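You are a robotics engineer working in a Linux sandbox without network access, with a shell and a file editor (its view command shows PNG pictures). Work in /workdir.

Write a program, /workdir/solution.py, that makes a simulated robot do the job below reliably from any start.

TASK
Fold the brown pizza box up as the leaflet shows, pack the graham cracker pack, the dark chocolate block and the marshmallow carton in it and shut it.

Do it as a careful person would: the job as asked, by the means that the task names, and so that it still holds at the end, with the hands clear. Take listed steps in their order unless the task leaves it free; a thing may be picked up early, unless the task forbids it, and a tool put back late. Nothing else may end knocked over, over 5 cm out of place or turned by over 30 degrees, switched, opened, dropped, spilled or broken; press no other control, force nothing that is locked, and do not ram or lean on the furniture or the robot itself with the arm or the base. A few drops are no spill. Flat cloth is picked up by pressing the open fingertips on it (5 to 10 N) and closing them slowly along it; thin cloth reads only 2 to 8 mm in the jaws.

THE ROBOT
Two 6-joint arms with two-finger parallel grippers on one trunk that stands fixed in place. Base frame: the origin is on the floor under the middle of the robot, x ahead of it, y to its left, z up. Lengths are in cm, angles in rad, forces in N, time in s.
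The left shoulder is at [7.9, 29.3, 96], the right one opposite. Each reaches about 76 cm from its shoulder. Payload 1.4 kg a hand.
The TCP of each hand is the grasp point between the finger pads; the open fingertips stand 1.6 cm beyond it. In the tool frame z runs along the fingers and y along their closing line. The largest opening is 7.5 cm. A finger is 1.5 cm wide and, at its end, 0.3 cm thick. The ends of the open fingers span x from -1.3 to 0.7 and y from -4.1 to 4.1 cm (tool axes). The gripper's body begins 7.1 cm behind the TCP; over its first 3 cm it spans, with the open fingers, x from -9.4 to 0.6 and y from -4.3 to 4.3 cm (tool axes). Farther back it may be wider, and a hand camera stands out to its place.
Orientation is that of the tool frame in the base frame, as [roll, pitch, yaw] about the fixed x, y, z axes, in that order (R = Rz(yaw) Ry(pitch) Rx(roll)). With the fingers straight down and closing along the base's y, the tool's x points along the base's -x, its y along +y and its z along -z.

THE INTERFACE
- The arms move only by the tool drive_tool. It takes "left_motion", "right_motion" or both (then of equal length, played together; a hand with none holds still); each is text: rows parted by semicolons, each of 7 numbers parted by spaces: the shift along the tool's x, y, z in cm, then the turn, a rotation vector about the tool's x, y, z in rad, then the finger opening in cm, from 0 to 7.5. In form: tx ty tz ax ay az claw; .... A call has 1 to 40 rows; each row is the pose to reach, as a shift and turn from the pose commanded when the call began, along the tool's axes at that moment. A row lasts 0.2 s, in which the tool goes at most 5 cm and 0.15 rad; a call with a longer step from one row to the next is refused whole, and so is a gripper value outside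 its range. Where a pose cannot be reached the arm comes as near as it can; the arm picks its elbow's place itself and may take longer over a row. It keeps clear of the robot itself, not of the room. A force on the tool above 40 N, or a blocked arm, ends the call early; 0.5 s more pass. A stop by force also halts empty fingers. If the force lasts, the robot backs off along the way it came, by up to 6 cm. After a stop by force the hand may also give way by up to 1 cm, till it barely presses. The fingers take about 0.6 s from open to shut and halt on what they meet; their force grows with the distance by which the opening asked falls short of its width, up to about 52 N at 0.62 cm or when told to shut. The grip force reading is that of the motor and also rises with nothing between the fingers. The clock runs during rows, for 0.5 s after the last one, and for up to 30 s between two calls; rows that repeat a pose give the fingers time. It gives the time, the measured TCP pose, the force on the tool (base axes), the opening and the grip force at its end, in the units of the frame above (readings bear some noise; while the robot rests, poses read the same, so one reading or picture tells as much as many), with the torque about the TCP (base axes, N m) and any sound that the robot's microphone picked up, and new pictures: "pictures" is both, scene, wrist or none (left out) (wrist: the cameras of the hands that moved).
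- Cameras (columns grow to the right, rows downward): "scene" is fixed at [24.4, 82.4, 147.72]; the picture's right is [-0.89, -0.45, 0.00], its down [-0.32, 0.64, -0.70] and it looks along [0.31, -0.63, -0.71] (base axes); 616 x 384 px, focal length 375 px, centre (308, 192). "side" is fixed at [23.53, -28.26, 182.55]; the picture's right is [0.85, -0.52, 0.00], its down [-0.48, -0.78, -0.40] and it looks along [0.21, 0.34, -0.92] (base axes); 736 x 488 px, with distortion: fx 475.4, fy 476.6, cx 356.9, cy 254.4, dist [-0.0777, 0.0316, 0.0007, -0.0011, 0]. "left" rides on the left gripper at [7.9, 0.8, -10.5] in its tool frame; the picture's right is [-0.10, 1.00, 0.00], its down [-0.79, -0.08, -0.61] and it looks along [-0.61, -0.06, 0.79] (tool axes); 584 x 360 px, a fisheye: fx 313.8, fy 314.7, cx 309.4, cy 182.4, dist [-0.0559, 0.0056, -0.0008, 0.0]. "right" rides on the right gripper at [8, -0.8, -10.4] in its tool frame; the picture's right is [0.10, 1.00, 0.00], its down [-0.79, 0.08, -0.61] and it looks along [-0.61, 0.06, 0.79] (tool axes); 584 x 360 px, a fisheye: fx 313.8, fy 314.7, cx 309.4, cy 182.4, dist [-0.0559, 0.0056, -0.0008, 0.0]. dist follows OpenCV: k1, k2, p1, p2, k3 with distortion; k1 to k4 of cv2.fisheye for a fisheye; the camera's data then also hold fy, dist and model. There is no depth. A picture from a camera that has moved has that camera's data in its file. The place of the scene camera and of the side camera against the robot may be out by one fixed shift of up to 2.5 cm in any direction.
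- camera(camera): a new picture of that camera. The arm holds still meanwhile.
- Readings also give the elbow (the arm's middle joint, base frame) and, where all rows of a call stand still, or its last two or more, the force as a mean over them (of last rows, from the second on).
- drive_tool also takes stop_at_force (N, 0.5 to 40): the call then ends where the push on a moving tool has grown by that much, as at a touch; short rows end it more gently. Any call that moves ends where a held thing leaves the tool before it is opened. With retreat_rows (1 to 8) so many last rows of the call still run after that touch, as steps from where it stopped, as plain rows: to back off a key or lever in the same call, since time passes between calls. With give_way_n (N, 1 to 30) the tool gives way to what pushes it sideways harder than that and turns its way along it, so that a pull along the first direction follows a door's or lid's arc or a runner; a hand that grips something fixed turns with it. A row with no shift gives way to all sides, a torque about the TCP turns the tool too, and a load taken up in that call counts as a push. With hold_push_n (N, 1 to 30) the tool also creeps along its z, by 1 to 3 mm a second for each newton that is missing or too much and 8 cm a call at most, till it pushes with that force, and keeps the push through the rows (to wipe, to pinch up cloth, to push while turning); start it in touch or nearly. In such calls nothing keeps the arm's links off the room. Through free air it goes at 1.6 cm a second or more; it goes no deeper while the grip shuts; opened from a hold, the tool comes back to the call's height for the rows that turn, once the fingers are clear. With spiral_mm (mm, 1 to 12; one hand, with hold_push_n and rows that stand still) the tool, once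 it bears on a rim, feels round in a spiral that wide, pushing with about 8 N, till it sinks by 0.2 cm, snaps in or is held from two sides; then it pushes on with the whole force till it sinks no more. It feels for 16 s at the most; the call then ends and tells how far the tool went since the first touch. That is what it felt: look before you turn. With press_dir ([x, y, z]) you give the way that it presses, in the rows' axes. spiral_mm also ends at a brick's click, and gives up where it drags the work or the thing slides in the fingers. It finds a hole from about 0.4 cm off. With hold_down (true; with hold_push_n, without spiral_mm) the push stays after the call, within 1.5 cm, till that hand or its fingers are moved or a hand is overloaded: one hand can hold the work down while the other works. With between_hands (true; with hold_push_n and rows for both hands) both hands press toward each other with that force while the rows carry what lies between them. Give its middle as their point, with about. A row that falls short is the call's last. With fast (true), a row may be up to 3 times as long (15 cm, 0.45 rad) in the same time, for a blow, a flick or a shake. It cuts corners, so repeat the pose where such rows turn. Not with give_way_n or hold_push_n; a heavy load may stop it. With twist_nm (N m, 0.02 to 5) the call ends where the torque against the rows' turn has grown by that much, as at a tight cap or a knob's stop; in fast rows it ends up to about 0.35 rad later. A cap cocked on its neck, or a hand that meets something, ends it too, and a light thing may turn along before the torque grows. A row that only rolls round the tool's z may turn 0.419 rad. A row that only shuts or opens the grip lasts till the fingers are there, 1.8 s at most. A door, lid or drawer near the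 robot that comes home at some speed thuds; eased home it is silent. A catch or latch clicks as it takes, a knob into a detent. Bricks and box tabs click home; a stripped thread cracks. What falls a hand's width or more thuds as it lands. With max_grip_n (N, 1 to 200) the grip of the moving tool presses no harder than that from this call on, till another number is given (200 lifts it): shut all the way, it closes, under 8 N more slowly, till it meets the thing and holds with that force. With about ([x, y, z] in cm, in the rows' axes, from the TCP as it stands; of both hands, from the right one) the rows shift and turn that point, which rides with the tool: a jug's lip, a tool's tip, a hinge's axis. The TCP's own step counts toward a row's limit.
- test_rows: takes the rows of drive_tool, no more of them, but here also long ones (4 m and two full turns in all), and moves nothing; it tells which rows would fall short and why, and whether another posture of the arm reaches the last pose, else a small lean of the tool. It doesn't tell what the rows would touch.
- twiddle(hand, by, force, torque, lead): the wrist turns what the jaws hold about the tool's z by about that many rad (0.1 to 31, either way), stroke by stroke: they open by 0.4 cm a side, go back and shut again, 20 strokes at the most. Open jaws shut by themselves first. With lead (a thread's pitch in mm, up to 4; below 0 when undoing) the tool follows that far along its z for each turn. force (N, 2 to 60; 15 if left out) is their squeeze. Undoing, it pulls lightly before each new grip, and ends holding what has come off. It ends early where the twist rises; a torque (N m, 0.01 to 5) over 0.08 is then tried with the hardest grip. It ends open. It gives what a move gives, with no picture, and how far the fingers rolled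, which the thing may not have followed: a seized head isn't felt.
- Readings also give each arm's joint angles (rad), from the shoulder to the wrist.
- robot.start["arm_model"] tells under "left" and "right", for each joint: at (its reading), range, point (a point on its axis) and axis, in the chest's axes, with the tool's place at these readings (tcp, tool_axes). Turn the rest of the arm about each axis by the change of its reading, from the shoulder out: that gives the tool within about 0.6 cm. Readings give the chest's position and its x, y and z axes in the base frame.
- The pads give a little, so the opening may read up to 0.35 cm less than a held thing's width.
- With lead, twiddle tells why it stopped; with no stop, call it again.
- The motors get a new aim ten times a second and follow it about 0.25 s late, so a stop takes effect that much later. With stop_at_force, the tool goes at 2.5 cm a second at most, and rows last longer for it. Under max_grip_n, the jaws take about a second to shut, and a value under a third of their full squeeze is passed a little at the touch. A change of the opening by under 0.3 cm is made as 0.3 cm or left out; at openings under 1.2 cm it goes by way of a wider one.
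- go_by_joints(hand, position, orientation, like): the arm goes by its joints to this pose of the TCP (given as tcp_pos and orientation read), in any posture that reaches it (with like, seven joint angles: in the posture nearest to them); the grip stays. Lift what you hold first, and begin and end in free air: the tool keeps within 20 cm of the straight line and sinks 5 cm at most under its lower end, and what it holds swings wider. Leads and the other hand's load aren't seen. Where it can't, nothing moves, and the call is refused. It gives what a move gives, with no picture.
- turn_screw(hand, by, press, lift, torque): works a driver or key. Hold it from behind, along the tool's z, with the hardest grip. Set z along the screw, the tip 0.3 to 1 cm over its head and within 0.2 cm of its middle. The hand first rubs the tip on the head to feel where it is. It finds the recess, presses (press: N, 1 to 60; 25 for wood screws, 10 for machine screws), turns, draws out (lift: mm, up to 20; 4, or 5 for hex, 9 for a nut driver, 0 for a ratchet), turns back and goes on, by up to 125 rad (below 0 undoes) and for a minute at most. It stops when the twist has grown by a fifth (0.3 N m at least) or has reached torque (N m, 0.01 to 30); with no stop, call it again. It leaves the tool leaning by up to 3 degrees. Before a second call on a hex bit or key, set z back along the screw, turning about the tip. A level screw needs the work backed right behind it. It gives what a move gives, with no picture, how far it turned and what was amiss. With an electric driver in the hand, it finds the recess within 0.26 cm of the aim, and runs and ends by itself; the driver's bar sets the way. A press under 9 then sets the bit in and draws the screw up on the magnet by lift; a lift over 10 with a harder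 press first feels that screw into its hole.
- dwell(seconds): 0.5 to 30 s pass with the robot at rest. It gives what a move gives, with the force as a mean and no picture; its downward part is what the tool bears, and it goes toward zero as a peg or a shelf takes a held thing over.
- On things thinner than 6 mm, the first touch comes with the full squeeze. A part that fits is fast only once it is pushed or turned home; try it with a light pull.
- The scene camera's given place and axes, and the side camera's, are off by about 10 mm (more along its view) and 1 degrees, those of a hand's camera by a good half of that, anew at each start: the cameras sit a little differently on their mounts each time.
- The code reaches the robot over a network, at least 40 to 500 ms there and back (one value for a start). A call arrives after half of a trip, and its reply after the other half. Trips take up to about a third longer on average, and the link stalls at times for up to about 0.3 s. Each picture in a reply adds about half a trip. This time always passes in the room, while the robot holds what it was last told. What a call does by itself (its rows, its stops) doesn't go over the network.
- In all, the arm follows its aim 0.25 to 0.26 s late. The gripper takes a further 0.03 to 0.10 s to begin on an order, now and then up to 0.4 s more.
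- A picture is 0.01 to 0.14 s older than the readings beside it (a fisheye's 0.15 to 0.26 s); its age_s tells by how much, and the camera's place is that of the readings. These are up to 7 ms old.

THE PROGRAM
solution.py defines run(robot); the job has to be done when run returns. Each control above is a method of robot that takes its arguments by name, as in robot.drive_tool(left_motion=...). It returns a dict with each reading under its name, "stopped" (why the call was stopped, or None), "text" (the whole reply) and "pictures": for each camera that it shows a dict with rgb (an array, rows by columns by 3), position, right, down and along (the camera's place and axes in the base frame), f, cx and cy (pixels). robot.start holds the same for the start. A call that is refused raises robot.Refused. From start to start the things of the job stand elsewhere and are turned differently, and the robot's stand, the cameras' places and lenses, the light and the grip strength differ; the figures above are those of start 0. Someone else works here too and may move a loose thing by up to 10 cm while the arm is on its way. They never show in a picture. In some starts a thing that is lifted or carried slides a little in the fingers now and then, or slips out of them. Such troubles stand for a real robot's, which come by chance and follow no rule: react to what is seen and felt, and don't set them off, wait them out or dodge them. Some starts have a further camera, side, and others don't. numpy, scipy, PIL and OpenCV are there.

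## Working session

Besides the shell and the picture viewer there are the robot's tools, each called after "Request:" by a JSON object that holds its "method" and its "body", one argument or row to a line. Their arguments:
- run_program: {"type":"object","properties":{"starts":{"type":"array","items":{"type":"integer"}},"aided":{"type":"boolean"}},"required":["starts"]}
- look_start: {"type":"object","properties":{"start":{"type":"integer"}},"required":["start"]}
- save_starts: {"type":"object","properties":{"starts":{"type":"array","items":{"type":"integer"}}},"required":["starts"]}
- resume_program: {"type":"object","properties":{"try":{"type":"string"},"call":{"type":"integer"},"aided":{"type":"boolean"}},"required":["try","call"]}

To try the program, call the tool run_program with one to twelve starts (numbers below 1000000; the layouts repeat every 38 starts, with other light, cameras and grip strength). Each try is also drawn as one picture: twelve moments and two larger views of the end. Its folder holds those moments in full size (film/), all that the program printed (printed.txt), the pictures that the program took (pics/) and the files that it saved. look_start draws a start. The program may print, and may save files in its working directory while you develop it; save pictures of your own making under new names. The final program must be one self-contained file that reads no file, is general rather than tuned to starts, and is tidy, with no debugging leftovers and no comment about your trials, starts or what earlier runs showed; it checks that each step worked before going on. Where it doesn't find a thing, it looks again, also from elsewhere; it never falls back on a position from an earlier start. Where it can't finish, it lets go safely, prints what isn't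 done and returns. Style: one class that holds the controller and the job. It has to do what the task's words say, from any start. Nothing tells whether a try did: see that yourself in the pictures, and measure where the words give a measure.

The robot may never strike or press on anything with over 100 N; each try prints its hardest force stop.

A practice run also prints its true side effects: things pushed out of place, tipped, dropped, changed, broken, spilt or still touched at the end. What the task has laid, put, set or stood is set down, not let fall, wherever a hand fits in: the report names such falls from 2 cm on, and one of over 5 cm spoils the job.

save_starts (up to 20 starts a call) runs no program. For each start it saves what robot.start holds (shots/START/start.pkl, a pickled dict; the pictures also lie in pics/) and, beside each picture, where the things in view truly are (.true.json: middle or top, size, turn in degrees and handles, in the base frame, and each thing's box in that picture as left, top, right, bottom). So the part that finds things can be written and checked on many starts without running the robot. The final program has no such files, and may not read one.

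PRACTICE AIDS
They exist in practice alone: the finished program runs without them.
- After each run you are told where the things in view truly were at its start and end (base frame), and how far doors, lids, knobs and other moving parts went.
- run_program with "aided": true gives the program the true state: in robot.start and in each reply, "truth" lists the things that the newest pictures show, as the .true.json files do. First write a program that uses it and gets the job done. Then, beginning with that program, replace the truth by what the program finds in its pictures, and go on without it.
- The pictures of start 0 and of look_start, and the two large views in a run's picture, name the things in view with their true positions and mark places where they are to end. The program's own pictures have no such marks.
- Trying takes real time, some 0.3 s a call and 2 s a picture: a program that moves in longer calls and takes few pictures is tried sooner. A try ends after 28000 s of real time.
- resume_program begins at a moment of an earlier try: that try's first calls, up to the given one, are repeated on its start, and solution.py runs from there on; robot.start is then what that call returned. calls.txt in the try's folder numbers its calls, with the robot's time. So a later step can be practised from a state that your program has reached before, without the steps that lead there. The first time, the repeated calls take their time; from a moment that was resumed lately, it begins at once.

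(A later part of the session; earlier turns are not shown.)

```bash
cd /workdir; cat src/e_fold* src/f_ears* src/g_front*
```

```text
    # ------------------------------------------------------------ folding

    def holds(self, hand, spots, states):
        """Ways to press a flat panel down at one of these spots."""
        spot, lean, toward, camera = grid(range(len(spots)), (12, 25, 35, 45, 52), range(0, 360, 20), range(0, 360, 30))
        spots = np.array(spots, float)[spot.astype(int)]
        tips = np.c_[spots[:, :2], np.full(len(spots), CARD)]
        R = leaning(lean, toward, camera)
        path = np.stack([tips + 8 * Z, tips + 4 * Z, tips], 1)
        return tips, R, self.postures(hand, path, R, 0, spots[:, 2] + (lean / 45) ** 2 + self.off_table(tips), states, force=np.outer([0, 0, -27], Z))

    def hold_down(self, hand, tip, R, force=27):
        """Presses the shut fingertips on a flat panel and leaves them there."""
        tip = tip + lowest(R) * Z
        self.park(OTHER[hand])
        self.hover(hand, tip + 8 * Z, R, 0)
        self.move(hand, [tip + Z, tip - .4 * Z], R, 0, speed=2)
        tip[:2] = self.tip(hand)[0][:2]
        self.move(hand, [tip] * 2, R, 0, np.outer([.2, 1], -force * Z), speed=1.5)
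        self.busy.add(hand)

    def plan_start(self, name):
        """Chooses the hand and posture for squeezing a flat flap off the table; gives the cost and the choice."""
        out = PANELS[name][1]
        span, most, places = SQUEEZES[name]
        place, skew, pitch, finger = grid(places, range(-20, 21, 10), range(-15, 36, 5), (1, -1))
        R = np.stack([straddling(out, skew, roll, pitch, finger) for roll in (2.5, 2.5, 2 - most)], 1)
        pivot = hinge_of(name, place) + (width_of(name) - span) * out + CARD / 2 * Z
        path = np.stack([pivot + 7 * Z, pivot, pivot], 1)
        cost = poor_catch(R[:, 0], out) + (pitch / 20) ** 2 + (skew / 12) ** 2 + ((place - places[0]) / 8) ** 2
        cost += self.off_table(pivot + span * out)
        options = []
        for hand in HANDS:
            numbers, costs, _ = self.postures(hand, path, R, span + .8, cost, force=np.outer([0, -28, -28], Z), at=pad(span, -finger)[:, None], best=2)
            options += [(cost, hand, pivot[i], skew[i], pitch[i], finger[i]) for i, cost in zip(numbers[:1], costs)]
        return self.cheapest(options)

    def start_flap(self, name, hand, pivot, skew, pitch, finger):
        """One finger presses beside the crease, the other squeezes the flap's edge, and the hand rolls it up."""
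        out = PANELS[name][1]
        span, most, _ = SQUEEZES[name]
        wide = span + .8
        R = straddling(out, skew, 2.4, pitch, finger)
        inner = pad(wide, -finger)
        pivot = pivot + lowest(R, wide, -finger) * Z
        self.park(OTHER[hand])
        self.hover(hand, pivot + 7 * Z, R, wide, inner)
        self.move(hand, [pivot + Z, pivot - .3 * Z], R, wide, at=inner, speed=2)
        pivot[:2] = self.tip(hand, inner)[0][:2]
        self.press(hand, pivot, [R] * 2, wide, wide, finger, np.outer([-5, -25], Z), [-1, -5])
        self.press(hand, pivot, [R] * 4, 0, span, finger, -27 * Z, -5, max_grip_n=13)
        gap = self.readings[hand + '_finger_gap'] + .2
        pivot[:2] = self.tip(hand, pad(gap, -finger))[0][:2]
        rolls = np.array([0, 0, 0, 0, .07, .2, .45, .75, 1, .85, .7]) * most
        axes = rotation(np.outer(np.radians(rolls), np.cross(out, Z))) @ R
        forces, lifts = -28 * Z - np.outer(np.minimum(rolls / 4, 5), out), [-4, -3, -2, -1, 0, 1.5, 2.5, 3, 3, 2, .5]
        for part in (slice(9), slice(9, None)):
            self.press(hand, pivot, axes[part], 0, gap, finger, forces[part], lifts[part])
        self.press(hand, pivot, axes[[-1] * 3], wide, wide, finger, np.outer([-25, -20, 0], Z), 0, max_grip_n=200)
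        self.move(hand, [pivot + Z, pivot + 7 * Z], axes[-1], wide, at=inner)

    def press(self, hand, pivot, R, order, gap, finger, force, lift, **options):
        """Presses with one fingertip, at the pivot, while the other, the outer one, lifts."""
        inner, outer = pad(gap, -finger), pad(gap, finger)
        q = self.joints_for(hand, pivot, np.array(R), inner)
        lifting = self.yielding(hand, q, np.outer(lift, Z), outer)
        lead = self.yielding(hand, q, force, inner)
        self.drive(hand, np.clip(q + lead * self.bearable(hand, q, lead + lifting)[:, None] + lifting, LOW, HIGH), order, .8, **options)

    @staticmethod
    def gripping(name, angles, pitch, finger):
        """Fingertip places and axes (second axis) of hands (first axis) that pinch a flap of the flat blank at these angles."""
        out, radius = PANELS[name][1], width_of(name) - 2.2
        swings = rotation(np.outer(np.radians(angles) - np.pi / 2, np.cross(out, Z)))
        return hinge_of(name) + radius * swings[..., 2], swings @ straddling(out, 0, 0, pitch, finger)[..., None, :, :]

    def bendings(self, hand, name, finger):
        """The best way to bend a flap over in the fingers: its cost, the pitch, the finger and the angle reached."""
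        pitch, ways = np.arange(-45., 46, 5), []
        for top, penalty in ((141, 0), (130, 2.5), (115, 5)):
            tips, R = self.gripping(name, [80, 105, top], pitch, finger)
            numbers, costs, _ = self.postures(hand, tips, R, CARD, (pitch / 45) ** 2, touching=PANELS, best=2)
            ways += [(cost + penalty, pitch[i], finger, top) for i, cost in zip(numbers[:1], costs)]
        return self.cheapest(ways)

    def plan_raise(self, name):
        """Chooses the hands and postures for raising a flap that has been started; gives the cost and the choice."""
        out, width, hinge = PANELS[name][1], width_of(name), hinge_of(name)
        tips = hinge + np.array([(width + 1.2, 8), (width + 1.2, 0), (.8 * width, 2.3), (.6, width - 2.2)]) @ [out, Z]
        forces = np.outer([0, -5, -6, -6], out)
        skew, roll, pitch = grid(range(-20, 21, 10), (-5, 3, 12, 20), range(-20, 46, 5))
        options = []
        for hand in HANDS:
            places, axes, holding = self.holds(OTHER[hand], LIFT_HOLDS[name], [{**self.folds, name: 80}])
            for finger in (1, -1):
                bend = self.bendings(hand, name, finger)
                if bend[0] > HOPELESS:
                    continue
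                R = straddling(out, skew, roll, pitch, finger)
                cost = bend[0] + poor_catch(R, out) + (pitch / 30) ** 2 + (skew / 20) ** 2 + ((roll - 14) / 12) ** 2
                path = np.stack([R, R, R, np.broadcast_to(straddling(out, 0, 10, bend[1], finger), R.shape)], 1)
                total, i, j = self.best_pair(self.postures(hand, tips, path, LIFT_GAP, cost, touching=[name], force=forces, at=pad(LIFT_GAP, finger)), holding)
                if i is not None:
                    options.append((total, hand, R[i], bend[1:], places[j], axes[j]))
        return self.cheapest(options)

    def raise_flap(self, name, hand, R, bend, spot, axes):
        """Lifts a started flap by its edge while the other hand holds its parent down, pinches it and bends it over."""
        out, width, hinge = PANELS[name][1], width_of(name), hinge_of(name)
        finger, first = bend[1], self.folds[name]
        (grip,), (gripping,) = self.gripping(name, [80], *bend[:2])
        at = pad(LIFT_GAP, finger)
        angles = np.r_[first, np.arange(first + 9, 66, 12), 74]
        frames = rotation(np.outer(np.radians(angles), np.cross(out, Z))) @ np.array([out, np.cross(Z, out), Z]).T
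        turned = R @ rotation(np.outer(np.interp(angles, [30, 74], [0, 1]), rotvec(R.T @ gripping)))
        bites = np.interp(angles, [first, first + 55], [min(1.7, width * np.sin(np.radians(first)) + .2), 1.7])
        tips = [just_touching(name, {**self.folds, name: angle}, hinge + width * frame[:, 0] + (lowest(A, LIFT_GAP, finger) * (1 - angle / 90) - bite) * Z,
                              A, LIFT_GAP, out, finger) for angle, frame, A, bite in zip(angles, frames, turned, bites)]
        self.hold_down(OTHER[hand], spot, axes)
        self.hover(hand, tips[0] + 1.2 * out + 8 * Z, R, LIFT_GAP, at)
        self.move(hand, tips[0] + 1.2 * out + Z, R, LIFT_GAP, at=at)
        self.move(hand, [tips[0] + 1.2 * out, tips[0], tips[0]], R, LIFT_GAP, [0 * Z, -1 * out, Z - 4 * out], at, .8)
        forces = apply(frames, np.c_[np.interp(angles, [25, 80], [-4.5, -1]), 0 * angles, np.interp(angles, [10, 50], [3, 4.5])])
        force = self.shove(hand, tips[1:], turned[1:], LIFT_GAP, at, forces[1:], frames[1:], [(3 * (angle > 40), 2, 3.5) for angle in angles[1:]])
        gaps = np.array([3.4, 1.8, .4, .4])
        self.move(hand, [tips[-1], grip, grip, grip], gripping, gaps * (gaps > 1), np.outer([1, .8, .4, 0], force), pad(gaps, finger), 1, max_grip_n=45)
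        self.assume(name, 80)
        self.withdraw(OTHER[hand])
        self.busy.add(hand)
        self.park(OTHER[hand])
        self.bend(hand, name, *bend)

    def bend(self, hand, name, pitch, finger, top):
        """Bends a pinched flap far over, holds it there for the crease to set, and eases it back."""
        angles = np.r_[np.linspace(88, top, 6), np.linspace(top, 86, 6)[1:]]
        tips, R = self.gripping(name, angles, pitch, finger)
        self.move(hand, tips[:6], R[:6], 0, speed=1.2)
        self.call('dwell', seconds=20)
        self.move(hand, tips[6:], R[6:], 0, speed=.8)
        self.leave_wall(hand, tips[-1], R[-1])

    @staticmethod
    def swings(name, angles):
        """For a flap at these angles: the way to its free edge, along its crease and out of its inner face, as columns."""
        out = PANELS[name][1]
        return rotation(np.outer(np.radians(angles), np.cross(out, Z))) @ np.array([out, np.cross(Z, out), Z]).T

    def plan_crease(self, name):
        """Chooses the hands and postures for pressing a raised side over; gives the cost and the choice."""
        out = PANELS[name][1]
        frames = self.swings(name, [85, 85, 125, 165])
        place, tilt, pitch, finger = grid((0, -3, 3), (8, 16, 24), range(-30, 41, 5), (1, -1))
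        R = straddling(out, 0, -tilt, pitch, finger)
        hinges = hinge_of(name, place)
        tips = hinges[:, None] + (width_of(name) - 1.3) * frames[..., 0] + np.outer([6, 0, 0, 0], Z)
        cost = (pitch / 35) ** 2 + ((tilt - 18) / 12) ** 2 + (place / 5) ** 2
        options = []
        for hand in HANDS:
            places, axes, holding = self.holds(OTHER[hand], CREASE_HOLDS, [self.folds, {**self.folds, name: 165}])
            total, i, j = self.best_pair(self.postures(hand, tips, R, HOOK_GAP, cost, touching=[name], force=frames[..., 2] * np.c_[[0, 0, 6, 9]], at=pad(HOOK_GAP, finger)[:, None]), holding)
            if i is not None:
                options.append((total, hand, hinges[i], R[i], finger[i], places[j], axes[j]))
        return self.cheapest(options)

    def crease(self, name, hand, hinge, R, finger, spot, axes):
        """Presses a raised flap nearly flat with the outer fingertip, the inner one hooked over its edge, so that it stays upright."""
        first, at = self.folds[name], pad(HOOK_GAP, finger)
        angles = np.r_[first - 8, np.linspace(first + 12, 165, 6)]
        frames = self.swings(name, angles)
        tips = np.array([just_touching(name, {**self.folds, name: angle}, hinge + (width_of(name) - 1.2) * frame[:, 0], R, HOOK_GAP, -frame[:, 2], finger)
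                         for angle, frame in zip(angles, frames)])
        forces = frames[..., 2] * (.5 / (width_of(name) - 1.3) * np.clip(angles - first, 0, .45 * angles))[:, None]
        self.hold_down(OTHER[hand], spot, axes)
        self.hover(hand, tips[0] + 6 * Z, R, 3.5, at=pad(3.5, finger))
        self.move(hand, [tips[0]] * 2, R, [3.5, HOOK_GAP], at=pad(np.array([3.5, HOOK_GAP]), finger), speed=2)
        self.shove(hand, tips[1:], R, HOOK_GAP, at, forces[1:], frames[1:], [(2, 2, 3)] * 6)
        self.call('dwell', seconds=10)
        self.move(hand, tips[-2:0:-1], R, HOOK_GAP, forces[-2:0:-1] * np.c_[[.7, .6, .4, .2, 0]], at, .7)
        self.move(hand, [tips[1], tips[1] + 6 * Z], R, 3, at=pad(3, finger))
        self.withdraw(OTHER[hand])

    def wall_grips(self, hand, wall, places, states=(None,)):
        """Ways to take a raised side by its faces, at one of these places along it."""
        _, out, crease, _ = PANELS[wall]
        place, pitch, finger = grid(range(len(places)), range(-40, 46, 5), (1, -1))
        R = straddling(out, 0, 2, pitch, finger)
        tips = (crease + .1) * out + np.array(places)[place.astype(int), None] * Y + 3 * Z
        return tips, R, self.postures(hand, np.stack([tips + 7 * Z, tips], 1), R, 3.5, (pitch / 45) ** 2 + .3 * place + self.off_table(tips), states, [wall], -12 * Z)

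    def take_wall(self, hand, wall, tip, R, press=10):
        """Pinches a raised side and presses it onto the table."""
        out = PANELS[wall][1]
        self.park(OTHER[hand])
        self.hover(hand, tip + .4 * out + 7 * Z, R, 4.5)
        self.move(hand, tip + .4 * out, R, 4.5)
        self.move(hand, [tip] * 4, R, 0, max_grip_n=40)
        self.busy.add(hand)
        self.assume(wall, 88, 3)
        self.move(hand, self.tip(hand)[0], R, 0, -press * Z)

    def leave_wall(self, hand, tip, R):
        self.move(hand, [tip] * 3, R, [.8, 2, 4.5], speed=.4)
        self.move(hand, tip + 7 * Z, R, 4.5)
        self.busy.discard(hand)

    def ear_path(self, name, R, finger):
        """Places and pushes for the outer fingertip to sweep an ear round, low down, and back onto its wall."""
        side, ahead, crease, _ = PANELS[name]
        out = PANELS[side][1]
        tips, pushes = [], []
        for angle in (min(self.folds[name], 0), 20, 50, 75, 100, 125, 148, 166):
            folds = {**self.folds, side: 88, name: angle}
            Rp, tp = panel_frames(folds)[name]
            tip = Rp @ (10.3 * out + (crease + np.interp(angle, [20, 90, 160], [5.1, 4.3, 4])) * ahead) + tp
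            tip[2] = 1.4 + lowest(R, EAR_GAP, finger)
            push = unit(Rp[:, 2] * [1, 1, 0])
            tips.append(just_touching(name, folds, tip, R, EAR_GAP, -push, finger))
            pushes.append(1.1 * push)
        return np.array(tips), np.array(pushes)

    def plan_ear(self, name):
        """Chooses the hands and postures for folding an ear; gives the cost and the choice."""
        side, ahead, crease, _ = PANELS[name]
        out = PANELS[side][1]
        skew, roll, pitch, finger = grid((-20, -10, 0, 10, 20), (0, 5, 10), range(-20, 41, 5), (1, -1))
        R = straddling(out, skew, roll, pitch, finger)
        middles = np.array([(9.5, 14, 9), (9.5, 14, 1.5), (7, 14, 1.5), (2.3, 10, 1.5), (5.5, 5, 1.5), (2.3, 10, 9)]) @ [out, ahead, Z]
        cost = (pitch / 35) ** 2 + (skew / 12) ** 2 + ((roll - 5) / 10) ** 2 + (np.maximum(overhang(R, -ahead), 0) / .12) ** 2
        options = []
        for hand in HANDS:
            places, axes, holding = self.wall_grips(OTHER[hand], side, -ahead[1] * np.array([5, 3.5]))
            total, i, j = self.best_pair(self.postures(hand, middles, R, EAR_GAP, cost, touching=[name, side]), holding)
            if i is not None:
                options.append((total, hand, R[i], finger[i], places[j], axes[j]))
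        return self.cheapest(options)

    def fold_ear(self, name, hand, R, finger, spot, axes):
        """Sweeps an ear round with one finger, while the other hand holds its side."""
        side = PANELS[name][0]
        out = PANELS[side][1]
        tips, pushes = self.ear_path(name, R, finger)
        at = pad(EAR_GAP, finger)
        entry = tips[0] + 1.3 * out
        self.take_wall(OTHER[hand], side, spot, axes)
        self.hover(hand, entry + 8 * Z, R, EAR_GAP, at)
        self.move(hand, entry, R, EAR_GAP, at=at)
        self.move(hand, tips, R, EAR_GAP, pushes, at, 1)
        self.move(hand, tips[:2:-1], R, EAR_GAP, pushes[:2:-1] * np.c_[[.7, .5, .2, 0, 0]], at, .7)
        self.move(hand, tips[3] + 8 * Z, R, EAR_GAP, at=at)
        self.leave_wall(OTHER[hand], spot, axes)

    def plan_front(self, name):
        """Chooses the hands and postures for rolling the front wall over the ears; gives the cost and the choice."""
        skew, pitch, finger = grid((-10, 0, 10), range(-15, 31, 5), (1, -1))
        R = np.stack([straddling(-Y, skew, roll, pitch, finger) for roll in (25, 25, 35, 38, 42, 0, 0)], 1)
        tips = np.array([(-22.5, 8), (-22.5, .6), (-15, 8), (-6.5, 8.5), (-7.3, 4), (-8.8, 2.4), (-8.8, 9)]) @ [Y, Z]
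        cost = (pitch / 12) ** 2 + (skew / 6) ** 2 + poor_catch(R[:, 0], -Y)
        spots = [(0, 3, 0), (-3, 3, .1), (3, 3, .1), (0, 5, .5)]
        options = []
        for hand in HANDS:
            places, axes, holding = self.holds(OTHER[hand], spots, [self.folds])
            total, i, j = self.best_pair(self.postures(hand, tips, R, 3, cost, touching=PANELS), holding)
            if i is not None:
                options.append((total, hand, skew[i], pitch[i], finger[i], places[j], axes[j]))
        return self.cheapest(options)

    def roll_front(self, name, hand, skew, pitch, finger, spot, axes):
        """Wedges under the inner wall and stands the front wall up by it."""

        def way(angle):
            return -np.cos(np.radians(angle)) * Y + np.sin(np.radians(angle)) * Z

        def leaned(roll):
            return straddling(-Y, skew, roll, pitch, finger)

        R, at = leaned(25), pad(LIFT_GAP, finger)
        self.hold_down(OTHER[hand], spot, axes)
        start = -22 * Y + lowest(R, LIFT_GAP, finger) * Z
        self.hover(hand, start + 8 * Z, R, LIFT_GAP, at)
        edge = start + 1.7 * Y
        self.move(hand, [start + Z, start - .3 * Z, edge - .2 * Z, edge], R, LIFT_GAP, [0 * Z, 0 * Z, 1 * Y, 4 * Y], at, 1.2)
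        tips, frames, forces, rolls = [], [], [], []
        for wall, bend, radius, roll, force in ((3, 13, 5.2, 32, (-4, 1.5)), (8, 22, 4.8, 40, (-3, 2)), (15, 32, 4.3, 40, (-2.5, 2)), (25, 36, 4, 40, (-2, 2)),
                                                (40, 34, 4, 38, (-1.5, 2)), (55, 30, 4, 38, (-1, 2)), (72, 30, 4, 38, (-1, 2.5)), (86, 36, 4, 38, (-1.5, 3))):
            tips.append(-9.15 * Y + .15 * Z + 5.7 * way(wall) + radius * way(wall + bend) - .15 * way(wall + bend + 90))
            frames.append(np.array([way(wall + bend), X, way(wall + bend + 90)]).T)
            forces.append(frames[-1] @ [force[0], 0, force[1]])
            rolls.append(leaned(roll))
        self.shove(hand, tips, np.array(rolls), LIFT_GAP, at, forces, frames, [(2.5 * (k > 0), 1, 3) for k in range(len(tips))])
        self.move(hand, [tips[-2], tips[-3], tips[-3] + 4 * (Z - Y), tips[-3] + 9 * Z - 6 * Y], rolls[-1], LIFT_GAP, at=at, speed=1.5)
        self.withdraw(OTHER[hand])

    def lock_front(self, name, hand, skew, pitch, finger, spot, axes):
        """Rolls the raised inner wall over the ears with the inner fingertip and pinches it against the front wall."""
        first = [self.folds[crease] for crease in FRONT]
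        # the three creases, the fingertip's distance from the last one, the hand's roll, the push along and across the inner wall
        stages = np.array([(first[0] - 15, *first[1:], 4, 35, 0, 0), (*first, 4, 35, 0, 0), (75, 25, 34, 4, 35, -.5, 1.5), (87, 30, 37, 4, 35, -1.5, 3),
                           (88, 36, 43, 4, 35, -1.5, 4), (88, 42, 50, 3.8, 35, -1, 5), (88, 50, 60, 3.6, 35, 0, 6), (88, 60, 70, 3.4, 32, 0, 7),
                           (89, 72, 80, 3.3, 20, 0, 7), (90, 82, 86, 3.4, 8, 0, 7), (90, 90, 90, 3.6, 0, 0, 7)], float)
        tips, frames, gaps, R = [], [], [], straddling(-Y, skew, stages[:, 4], pitch, finger)
        for stage, A in zip(stages, R):
            folds = {**self.folds, **dict(zip(FRONT, stage))}
            Rp, tp = panel_frames(folds)[name]
            tip = just_touching(name, folds, tp - (15.34 + stage[3]) * Rp[:, 1], A, 5, -Rp[:, 2], -finger)
            tips.append(tip)
            frames.append(Rp @ np.array([-Y, X, Z]).T)
            gaps.append(min(7, abs(tip[1] + 9.3) / np.cos(np.radians(stage[4]))) if stage[0] > 80 else 7)
        tips, frames, gaps = np.array(tips), np.array(frames), np.array(gaps)
        forces = apply(frames, stages[:, [5, 5, 6]] * [1, 0, 1])
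        self.hold_down(OTHER[hand], spot, axes)
        at = pad(7, -finger)
        self.hover(hand, tips[0] + 3 * Z - 3 * Y, R[0], 7, at)
        self.move(hand, tips[:2], R[:2], 7, at=at, speed=1.5)
        self.shove(hand, tips[2:6], R[2:6], 7, at, forces[2:6], frames[2:6], [(2, 1, 3)] * 4)
        for k in range(6, 8):
            self.move(hand, [tips[k]] * 2, R[k], gaps[k], forces[k][2] * Z - 3 * Z, pad(gaps[k], -finger), .8)
        outer = np.array([0, -9.35, 1.])
        for roll, gap, lift in ((12, 3.2, -5), (-5, 3, -4), (-5, 0, 0), (0, 0, 0)):
            self.move(hand, [outer] * 3, straddling(-Y, skew, roll, pitch, finger), gap, lift * Z, pad(max(gap, 1.2), finger), .8)
        if self.seat_tabs(hand, R[-1]):
            self.locked |= {*FRONT, 'near front ear', 'far front ear'}
        self.move(hand, [(0, -8.8, 1), (0, -8.8, 1), (0, -8.8, 10)], R[-1], 4, speed=1.5, max_grip_n=200)
        self.withdraw(OTHER[hand])

    def seat_tabs(self, hand, R):
        """Rubs the lightly pinched front wall up and down, which draws the tabs into their slots; tells if they clicked."""
        middle, self.heard = np.array([0, -8.8, 0]), ''
        for grip in (5, 6, 4, 7):
            self.move(hand, [middle + .8 * Z] * 4, R, 0, max_grip_n=grip)
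            self.move(hand, [middle + 2 * Z] * 2, R, 0, 6 * Z, speed=.5)
            self.move(hand, middle + np.outer([1.7, 1.7, 1.2, 1.2, .6, .6], Z), R, 0, np.outer([4, 4, 7, 7, 9, 9], -Z), speed=.25)
            if 'click' in self.heard:
                return True
        return False
```

```bash
cd /workdir; cat src/h_lid* src/i_pack* src/j_shut*
```

```text
    def posed(self, names, rows):
        """The box's states with these creases at the angles of each row."""
        return [{**self.folds, **dict(zip(names, row))} for row in rows]

    def steady(self, hand, states):
        """Ways to hold the box by a side, near the front, while the lid goes through these states."""
        ways = []
        for wall in ('near side', 'far side'):
            tips, R, (numbers, costs, balls) = self.wall_grips(hand, wall, [-3, 0, -5], states)
            ways += [(costs, [(wall, tips[i], R[i]) for i in numbers], balls)]
        costs, grips, balls = zip(*ways)
        return sum(grips, []), np.concatenate(costs), np.concatenate(balls)

    def plan_lid(self, name):
        """Chooses the hands and postures for raising the lid; gives the cost and the choice."""
        states = self.posed(LID, np.linspace((18, 12, 36), LID_OVER, 3))
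        place, skew, pitch, finger = grid((0, -3, 3), (-10, 0, 10), range(-15, 31, 5), (1, -1))
        low = np.stack([straddling(Y, skew, 25, pitch, finger)] * 2, 1)
        tips, R = pinching('lid flap', states, np.c_[place, 34 + 0 * place, 0 * place], 90 + finger * pitch, finger)
        tips = np.concatenate([place[:, None, None] * X + [(0, 37.5, 8), (0, 37, .6)], tips], 1)
        cost = (pitch / 20) ** 2 + (skew / 8) ** 2 + (place / 5) ** 2 + poor_catch(low[:, 0], Y)
        options = []
        for hand in HANDS:
            total, i, grip = self.best_pair(self.postures(hand, tips, np.concatenate([low, R], 1), 3, cost, touching=LID), self.steady(OTHER[hand], states))
            if i is not None:
                options.append((total, hand, place[i], skew[i], pitch[i], finger[i], grip))
        return self.cheapest(options)

    def raise_lid(self, name, hand, place, skew, pitch, finger, grip):
        """Wedges under the lid's flap, lifts and pinches it, and stands the back wall up by it."""
        R, at = straddling(Y, skew, 25, pitch, finger), pad(LIFT_GAP, finger)
        self.take_wall(OTHER[hand], *grip)
        start = place * X + 38 * Y + lowest(R, LIFT_GAP, finger) * Z
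        self.hover(hand, start + 8 * Z, R, LIFT_GAP, at)
        edge = start - 1.7 * Y
        self.move(hand, [start + Z, start - .3 * Z, edge - .2 * Z, edge], R, LIFT_GAP, [0 * Z, 0 * Z, -1 * Y, -3 * Y], at, 1.2)
        # the three creases, the fingertip's distance from the last one, the hand's roll, the push along and across the flap
        stages = np.array([(1, 1, 16, 4.3, 32, -3, 1.5), (3, 2, 26, 3.8, 38, -2, 1.5), (7, 5, 33, 3, 38, -1, 1), (12, 9, 36, 2.4, 35, 0, 1), (18, 12, 36, 2, 28, 0, 1)])
        Rp, tp = map(np.array, zip(*(panel_frames(folds)['lid flap'] for folds in self.posed(LID, stages))))
        tips = apply(Rp, np.c_[place + 0 * stages[:, 3], 32 + stages[:, 3], 0 * stages[:, 3] - CARD / 2]) + tp
        frames = Rp @ np.array([Y, X, Z]).T
        self.shove(hand, tips, straddling(Y, skew, stages[:, 4], pitch, finger), LIFT_GAP, at, apply(frames, stages[:, [5, 5, 6]] * [1, 0, 1]), frames, [(1, 1, 2)] * len(tips))
        states = self.posed(LID, np.linspace((18, 12, 36), LID_OVER, 10))
        tips, R = pinching('lid flap', states, (place, 34, 0), 90 + finger * pitch, finger)
        gaps = np.array([3.4, 1.8, .4, .4])
        self.move(hand, tips[[0] * 4], R[0], gaps * (gaps > 1), at=pad(gaps, finger), speed=1, max_grip_n=45)
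        self.move(hand, tips, R, 0, speed=2)
        self.call('dwell', seconds=15)
        tips, R = pinching('lid flap', self.posed(LID, np.linspace(LID_OVER, (45, 15, 22), 5)), (place, 34, 0), 90 + finger * pitch, finger)
        self.move(hand, tips, R, 0, speed=1.5)
        self.let_go(hand, tips[-1], R[-1])
        self.leave_wall(OTHER[hand], *grip[1:])

    def let_go(self, hand, tip, R, gap=4.5):
        """Opens a pinch slowly and draws the fingers back."""
        self.move(hand, [tip] * 3, R, [.8, 2, gap], speed=.4)
        self.move(hand, tip - 5 * R[:, 2], R, gap)

    def plan_twist(self, name):
        """Chooses how to pinch a flap of the raised lid and bend it over, and how the lid leans meanwhile."""
        point, bearings, firsts, last, leans = self.twisting(name)
        bearing, finger = grid(bearings, (1, -1))
        rest, names, ways, options = [self.folds[crease] for crease in LID[:2]], (*LID[:2], name), {hand: [] for hand in HANDS}, []
        for first in self.folds[name] + np.array(firsts):
            for lean in leans:
                states = self.posed(names, [(*rest, self.folds[name])] * 2 + list(np.linspace((*rest, first), (*lean, last), 5)))
                tips, R = pinching(name, states, np.tile(point, (len(bearing), 1)), bearing, finger)
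                R[:, :2] = R[:, 2:3]
                tips[:, 0] -= 6 * R[:, 0, :, 2]
                cost = ((bearing - bearings[0]) / 40) ** 2 + ((sum(lean) - sum(rest)) / 60) ** 2 + ((first - self.folds[name]) / 35) ** 2
                for hand in HANDS:
                    found = self.postures(hand, tips, R, np.array([6, 6, 1, 1, 1, 1, 1]), cost, states, LID + (name,), best=2, stepwise=True, yielding=LID[2:])
                    ways[hand] += [(cost, (bearing[i], finger[i], states[2:]), balls) for i, cost, balls in zip(*found)]
        for hand in HANDS:
            if ways[hand]:
                costs, choices, balls = zip(*sorted(ways[hand], key=lambda way: way[0])[:8])
                total, choice, grip = self.best_pair((choices, np.array(costs), np.array(balls)), self.steady(OTHER[hand], choices[0][2][::4]))
                if choice:
                    options.append((total, hand, *choice, grip))
        return self.cheapest(options)

    @staticmethod
    def twisting(name):
        """Where a flap of the lid is pinched, from which bearings, how far it may be turned beforehand and is turned, and the lid's leans."""
        out = PANELS[name][1]
        if name == 'lid flap':
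            return (0, 34, 0), 90 + np.array([0, 10, -10, 20, -20, 30, -30, 40, -40]), (0,), 118, [(5, 5), (15, 5), (25, 5), (35, 0), (45, -10)]
        return ((PANELS[name][2] + 3.5) * out + 28 * Y, 90 - out[0] * np.array([10, -10, 0, 20, 30, 40]), (0, 15, 30), 156,
                [(20, 5), (35, 5), (50, 5), (65, 10), (80, 15)])

    def twist(self, name, hand, bearing, finger, states, grip):
        """Pinches a wing or the flap of the raised lid, bends it over, and holds it there for the crease to set."""
        point, names = self.twisting(name)[0], (*LID[:2], name)
        first, last = (np.array([state[crease] for crease in names]) for state in states[::4])
        tips, R = pinching(name, [self.folds] + self.posed(names, np.linspace(first, last, 12)), point, bearing, finger)
        self.take_wall(OTHER[hand], *grip)
        self.hover(hand, tips[0] - 6 * R[1, :, 2], R[1], 6.5)
        self.move(hand, tips[0], R[1], 6.5)
        self.move(hand, tips[[0, 0, 1, 1]], R[1], 0)
        self.move(hand, tips[1:], R[1:], 0, speed=1.5)
        self.call('dwell', seconds=5 if name in LID else 20)
        tips, R = pinching(name, self.posed(names, np.linspace(last, (*first[:2], .6 * last[2]), 6)), point, bearing, finger)
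        self.move(hand, tips, R, 0, speed=1.2)
        self.let_go(hand, tips[-1], R[-1], 3)
        self.leave_wall(OTHER[hand], *grip[1:])

    # ------------------------------------------------------------ packing

    def snack_pose(self, name):
        """A snack's middle and axes in the box's frame."""
        (middle, R, _), (origin, Rb) = self.things[name], self.box_frame()
        return (middle - origin) @ Rb, Rb.T @ R

    def plan_pack(self, name):
        """Chooses the hand and its axes on a snack, where it lies and in the box; gives the cost and the choice."""
        half, lanes = SNACKS[name]
        middle, axes = self.snack_pose(name)
        pitch, roll, finger, flip = grid(range(-15, 51, 5), (0, 8, -8), (1, -1), (0, 1))
        taking, laying = axes @ straddling(Y, 0, roll, pitch, finger), turn(2, flip * np.pi) @ straddling(Y, 0, 0, pitch, finger)
        spots = np.array([middle + 9 * Z, middle, (0, lanes[0], 10), (0, lanes[2], 1.5)])
        gaps, cost = 2 * half[1] + np.array([2, 2, 0, 0]), ((pitch - 15) / 20) ** 2 + (roll / 5) ** 2
        options = []
        for hand in HANDS:
            numbers, costs, _ = self.postures(hand, spots, np.stack([taking, taking, laying, laying], 1), gaps, cost,
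                                              touching=[name, *self.packed, 'near back ear', 'far back ear'], best=1)
            options += [(cost, hand, axes.T @ taking[i], laying[i]) for i, cost in zip(numbers, costs)]
        return self.cheapest(options)

    def pack(self, name, hand, grip, laying):
        """Takes a snack by its long sides and lays it in its lane across the box."""
        half, lanes = SNACKS[name]
        (middle, axes), wide = self.snack_pose(name), min(7.5, 2 * half[1] + 2.6)
        height = max(2 * half[2] - 1.5, .3 + lowest(axes @ grip, wide))
        self.park(OTHER[hand])
        self.hover(hand, middle + 9 * Z, axes @ grip, wide, thing=name)
        middle, axes = self.snack_pose(name)
        tip, R = middle + (height - half[2]) * Z, axes @ grip
        self.move(hand, [tip + 7 * Z, tip + 3 * Z, tip], R, wide, speed=1.5)
        self.move(hand, [tip] * 6, R, 0, max_grip_n=8)
        self.check_grip(hand, name)
        self.found.discard(name)
        self.packed.discard(name)
        self.move(hand, tip + 7 * Z, R, 0, speed=2)
        self.check_grip(hand, name)
        self.carry(hand, (0, lanes[0], height + 7), laying)
        self.check_grip(hand, name)
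        low = height + CARD
        self.move(hand, [(0, lanes[0], low + 3), (0, lanes[1], low + 2.8), (0, lanes[1], low + .5), (0, lanes[2], low + .45), (0, lanes[2], low - .1)], laying, 0, speed=.7)
        gap = self.readings[hand + '_finger_gap'] + .8
        self.move(hand, [(0, lanes[2], low)] * 3, laying, gap, speed=.5)
        self.move(hand, [(0, lanes[2], low + 2.5), (0, lanes[2], 10)], laying, gap, speed=1.5)

    def check_grip(self, hand, name):
        if abs(self.readings[hand + '_finger_gap'] - 2 * SNACKS[name][0][1]) > .8:
            raise RuntimeError(f'the {name} is not in the fingers as it should be')

    def carry(self, hand, goal, R):
        """Takes what the hand holds straight across, turning it the way that the wrist allows."""
        tip = self.tip(hand)[0]
        start, end = self.joints(hand), self.joints_for(hand, np.array(goal, float), R)
        share = np.linspace(0, 1, 9)[1:, None]
        turned = self.box_frame()[1].T @ self.mounting(hand)[0] @ chain(hand, start + share * (end - start) + self.value(hand)[:6])[1]
        self.move(hand, tip + share * (goal - tip), turned, 0, speed=3)

    def locate(self, name):
        """Looks down into the box for a snack; if it is not in there, finds it on the table."""
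        origin, Rb = self.box_frame()
        hand = HANDS[int(origin[1] < 15)]
        postures = self.viewpoints(hand, origin, (28, 36), 2000)
        eyes = np.array([self.camera_pose({'name': hand, 'joints': q})[0] for q in postures])
        pictures = self.view_from(hand, postures[np.argsort(length(eyes[:, :2] - origin[:2]))])
        self.assume('box', doubt=(.4, .4, .02))
        self.confirm('box', pictures)
        origin, Rb = self.box_frame()
        x, y, yaw = grid(np.arange(-6, 6.1, .5), np.arange(-8, 8.1, .5), np.radians(np.arange(0, 180, 6)))
        before = self.estimates()
        self.packed.add(name)
        if self.search(name, pictures, np.c_[np.c_[x, y] @ Rb[:2, :2].T + origin[:2], yaw + self.box[2]], .5) > .4:
            self.confirm(name, pictures)
            self.found.add(name)
        else:
            self.state, self.spread = before
            self.packed.discard(name)
            self.seek(name, self.overview())

    def lies_well(self, name, tolerance):
        """Tells if a snack lies in the box, clear of the wings' way and within so much of its lane."""
        if name not in self.packed:
            return False
        (middle, axes), (half, lanes) = self.snack_pose(name), SNACKS[name]
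        extent = np.abs(axes[:2]) @ half
        return abs(middle[0]) + extent[0] < 7.2 + .2 * tolerance and abs(middle[1] - lanes[2]) + extent[1] < half[1] + tolerance

    def pack_snack(self, name):
        self.tried.clear()
        for attempt in range(6):
            if self.lies_well(name, 2 + attempt):
                return
            if name in self.packed:
                cost, *choice = self.plan_pack(name)
                if cost > COLLIDING:
                    continue
            else:
                choice = self.arrange(name, lambda: self.plan_pack(name), (38, -18, self.value(name)[2]))
            self.attempt(self.pack, name, *choice)
            self.locate(name)
        if name not in self.packed:
            raise RuntimeError(f'the {name} does not get into the box')

    def lid_stages(self):
        """States of the closing lid, with how far from its hinge it is pushed, and the opening of the pushing hand."""
        first = np.array([self.folds[name] for name in LID[:2]])
        stages = np.array([(48, 13, 15, 2), (72, 17, 13.5, 3), (89, 22, 11.5, 4), (89.5, 38, 9, 6), (89.8, 50, 6.8, 6.5), (90, 59, 5.1, 6.5)], float)
        stages = np.r_[[(*first, np.interp(first.sum(), [60, 150], [15, 8]), 2)], stages[(stages[:, :2].sum(1) > first.sum() + 12) | (stages[:, 0] == 90)]]
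        return self.posed(LID[:2], stages), stages[:, 2], stages[:, 3]

    @staticmethod
    def on_face(name, folds, place, reach):
        """A point on the outer face of a panel of the lid, so far from its crease, and the way into that face."""
        Rp, tp = panel_frames(folds)[name]
        return tp + Rp @ (place, PANELS[name][2] + reach, -CARD / 2), Rp[:, 2]

    def tuck_stages(self):
        """States of the lid as its flap is tucked in: where the inner and the outer finger lie, the hand's roll and the push."""
        # the lid's crease and the flap's, how far from the edge the inner and the outer finger lie, the push on the lid and on the flap
        rest = min(self.folds['lid flap'], 72)
        stages = np.array([(48, rest - 25, 3, 4.2, 0, 0), (60, rest - 15, 3, 3.8, .7, 0), (66, 85, 3.5, 3.4, 1, 2),
                           (68, 110, 4, 3.4, 1, 3), (73, 107, 4, 3.4, 1, 3), (77, 102, 4, 3.2, 1, 2.5)])
        states = self.posed(LID, np.c_[np.full(len(stages), 90), stages[:, :2]])
        tops, downs = map(np.array, zip(*(self.on_face('lid', folds, 0, width_of('lid') - inner) for folds, inner in zip(states, stages[:, 2]))))
        faces, backs = map(np.array, zip(*(self.on_face('lid flap', folds, 0, outer) for folds, outer in zip(states, stages[:, 3]))))
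        return states, tops, faces, np.degrees(np.arctan2(*(tops - faces).T[:0:-1])), stages[:, 4:5] * downs + stages[:, 5:] * backs

    def plan_shut(self, name):
        """Chooses the hands and postures for shutting the lid; gives the cost and the choice."""
        states, reaches, gaps = self.lid_stages()
        skew, pitch, finger = grid((-15, 0, 15), range(-30, 41, 10), (1, -1))
        R = np.stack([straddling(Y, skew, roll, pitch, finger) for roll in np.interp(reaches, [5, 14], [41, 28])], 1)
        tips = np.array([self.on_face(name, folds, 0, reach)[0] for folds, reach in zip(states, reaches)]) + Y
        tucked, tops, _, rolls, _ = self.tuck_stages()
        ways = skews, pitches, fingers = grid((-10, 0, 10), range(-20, 31, 5), (1, -1))
        axes = np.stack([straddling(-Y, skews, roll, pitches, fingers) for roll in (12, *rolls, 40)], 1)
        spots, widths = np.r_[[(0, -4, 5.8)], tops, [(0, -9.7, 3.5)]], np.r_[7.5, [5.5] * len(tops), 0]
        options = []
        for hand in HANDS:
            behind = self.postures(hand, tips, R, gaps, (pitch / 25) ** 2 + (skew / 15) ** 2, states, LID, at=pad(gaps, -finger[:, None]), stepwise=True)
            ahead = self.postures(OTHER[hand], spots, axes, widths, (pitches / 15) ** 2 + (skews / 8) ** 2, [{**tucked[0], name: 90}, *tucked, tucked[0]],
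                                  PANELS, at=pad(widths, -fingers[:, None]), stepwise=True)
            total, i, j = self.best_pair(behind, ahead)
            if i is not None:
                options.append((total, hand, R[i], finger[i], [way[j] for way in ways]))
        return self.cheapest(options)

    def shut_lid(self, name, hand, R, finger, ahead):
        """One hand pushes the lid over and then backs the box; the other stops it from sliding and tucks the flap in."""
        states, reaches, gaps = self.lid_stages()
        spots, ways = zip(*(self.on_face('lid', folds, 0, reach) for folds, reach in zip(states, reaches)))
        tips = np.array([just_touching('lid', folds, spot, A, gap, -way, -finger) for folds, spot, A, way, gap in zip(states, spots, R, ways, gaps)])
        forces = np.array([way * max(0, .3 * (folds['lid'] - 10)) / reach for folds, way, reach in zip(states, ways, reaches)])
        at, other, stop, axes = pad(gaps, -finger), OTHER[hand], np.array([0, -9.7, 3.5]), straddling(-Y, ahead[0], 40, *ahead[1:])
        self.hover(other, stop - 2 * Y + 5 * Z, axes, 0)
        self.move(other, [stop - 2 * Y, stop], axes, 0, speed=1.5)
        self.busy.add(other)
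        self.hover(hand, tips[0] + 2.5 * Y - 6 * R[0, :, 2], R[0], gaps[0], at[0])
        self.move(hand, tips[0] + 2.5 * Y, R[0], gaps[0], at=at[0])
        for k in range(len(states)):
            self.move(hand, [tips[k]] * 2, R[k], gaps[k], forces[k], at[k], 1.2)
        for crease in LID[:2]:
            self.assume(crease, states[-1][crease], 5)
        self.busy = {hand}
        self.move(other, stop - 4 * Y + 2 * Z, axes, 0)
        self.tuck_flap(other, *ahead)

    def tuck_flap(self, hand, skew, pitch, finger):
        """Straddles the lid's front edge, folds the flap in with the outer finger and leads it down into the box."""
        for top, face, roll, force in zip(*self.tuck_stages()[1:]):
            gap, R = min(7.5, length(top - face)), straddling(-Y, skew, roll, pitch, finger)
            if not force.any():
                self.hover(hand, top - 3 * R[:, 2], R, gap, pad(gap, -finger))
            self.move(hand, [face] * 2, R, gap, force, pad(gap, finger), .8)
        R, gaps = straddling(-Y, skew, 12, pitch, finger), np.array([gap, gap, 7.5, 7.5])
        self.move(hand, [top] * 4, R, gaps, -2 * Z, pad(gaps, -finger), 1)
        top[2] = 5.8
        self.move(hand, [top] * 2, R, 7.5, -8 * Z, pad(7.5, -finger), 1)
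        self.call('dwell', seconds=30)
        self.withdraw(OTHER[hand], 14)
        self.move(hand, [top + .5 * Z, top + 2 * Z], R, 7.5, at=pad(7.5, -finger), speed=.5)
        self.withdraw(hand, 14)
```

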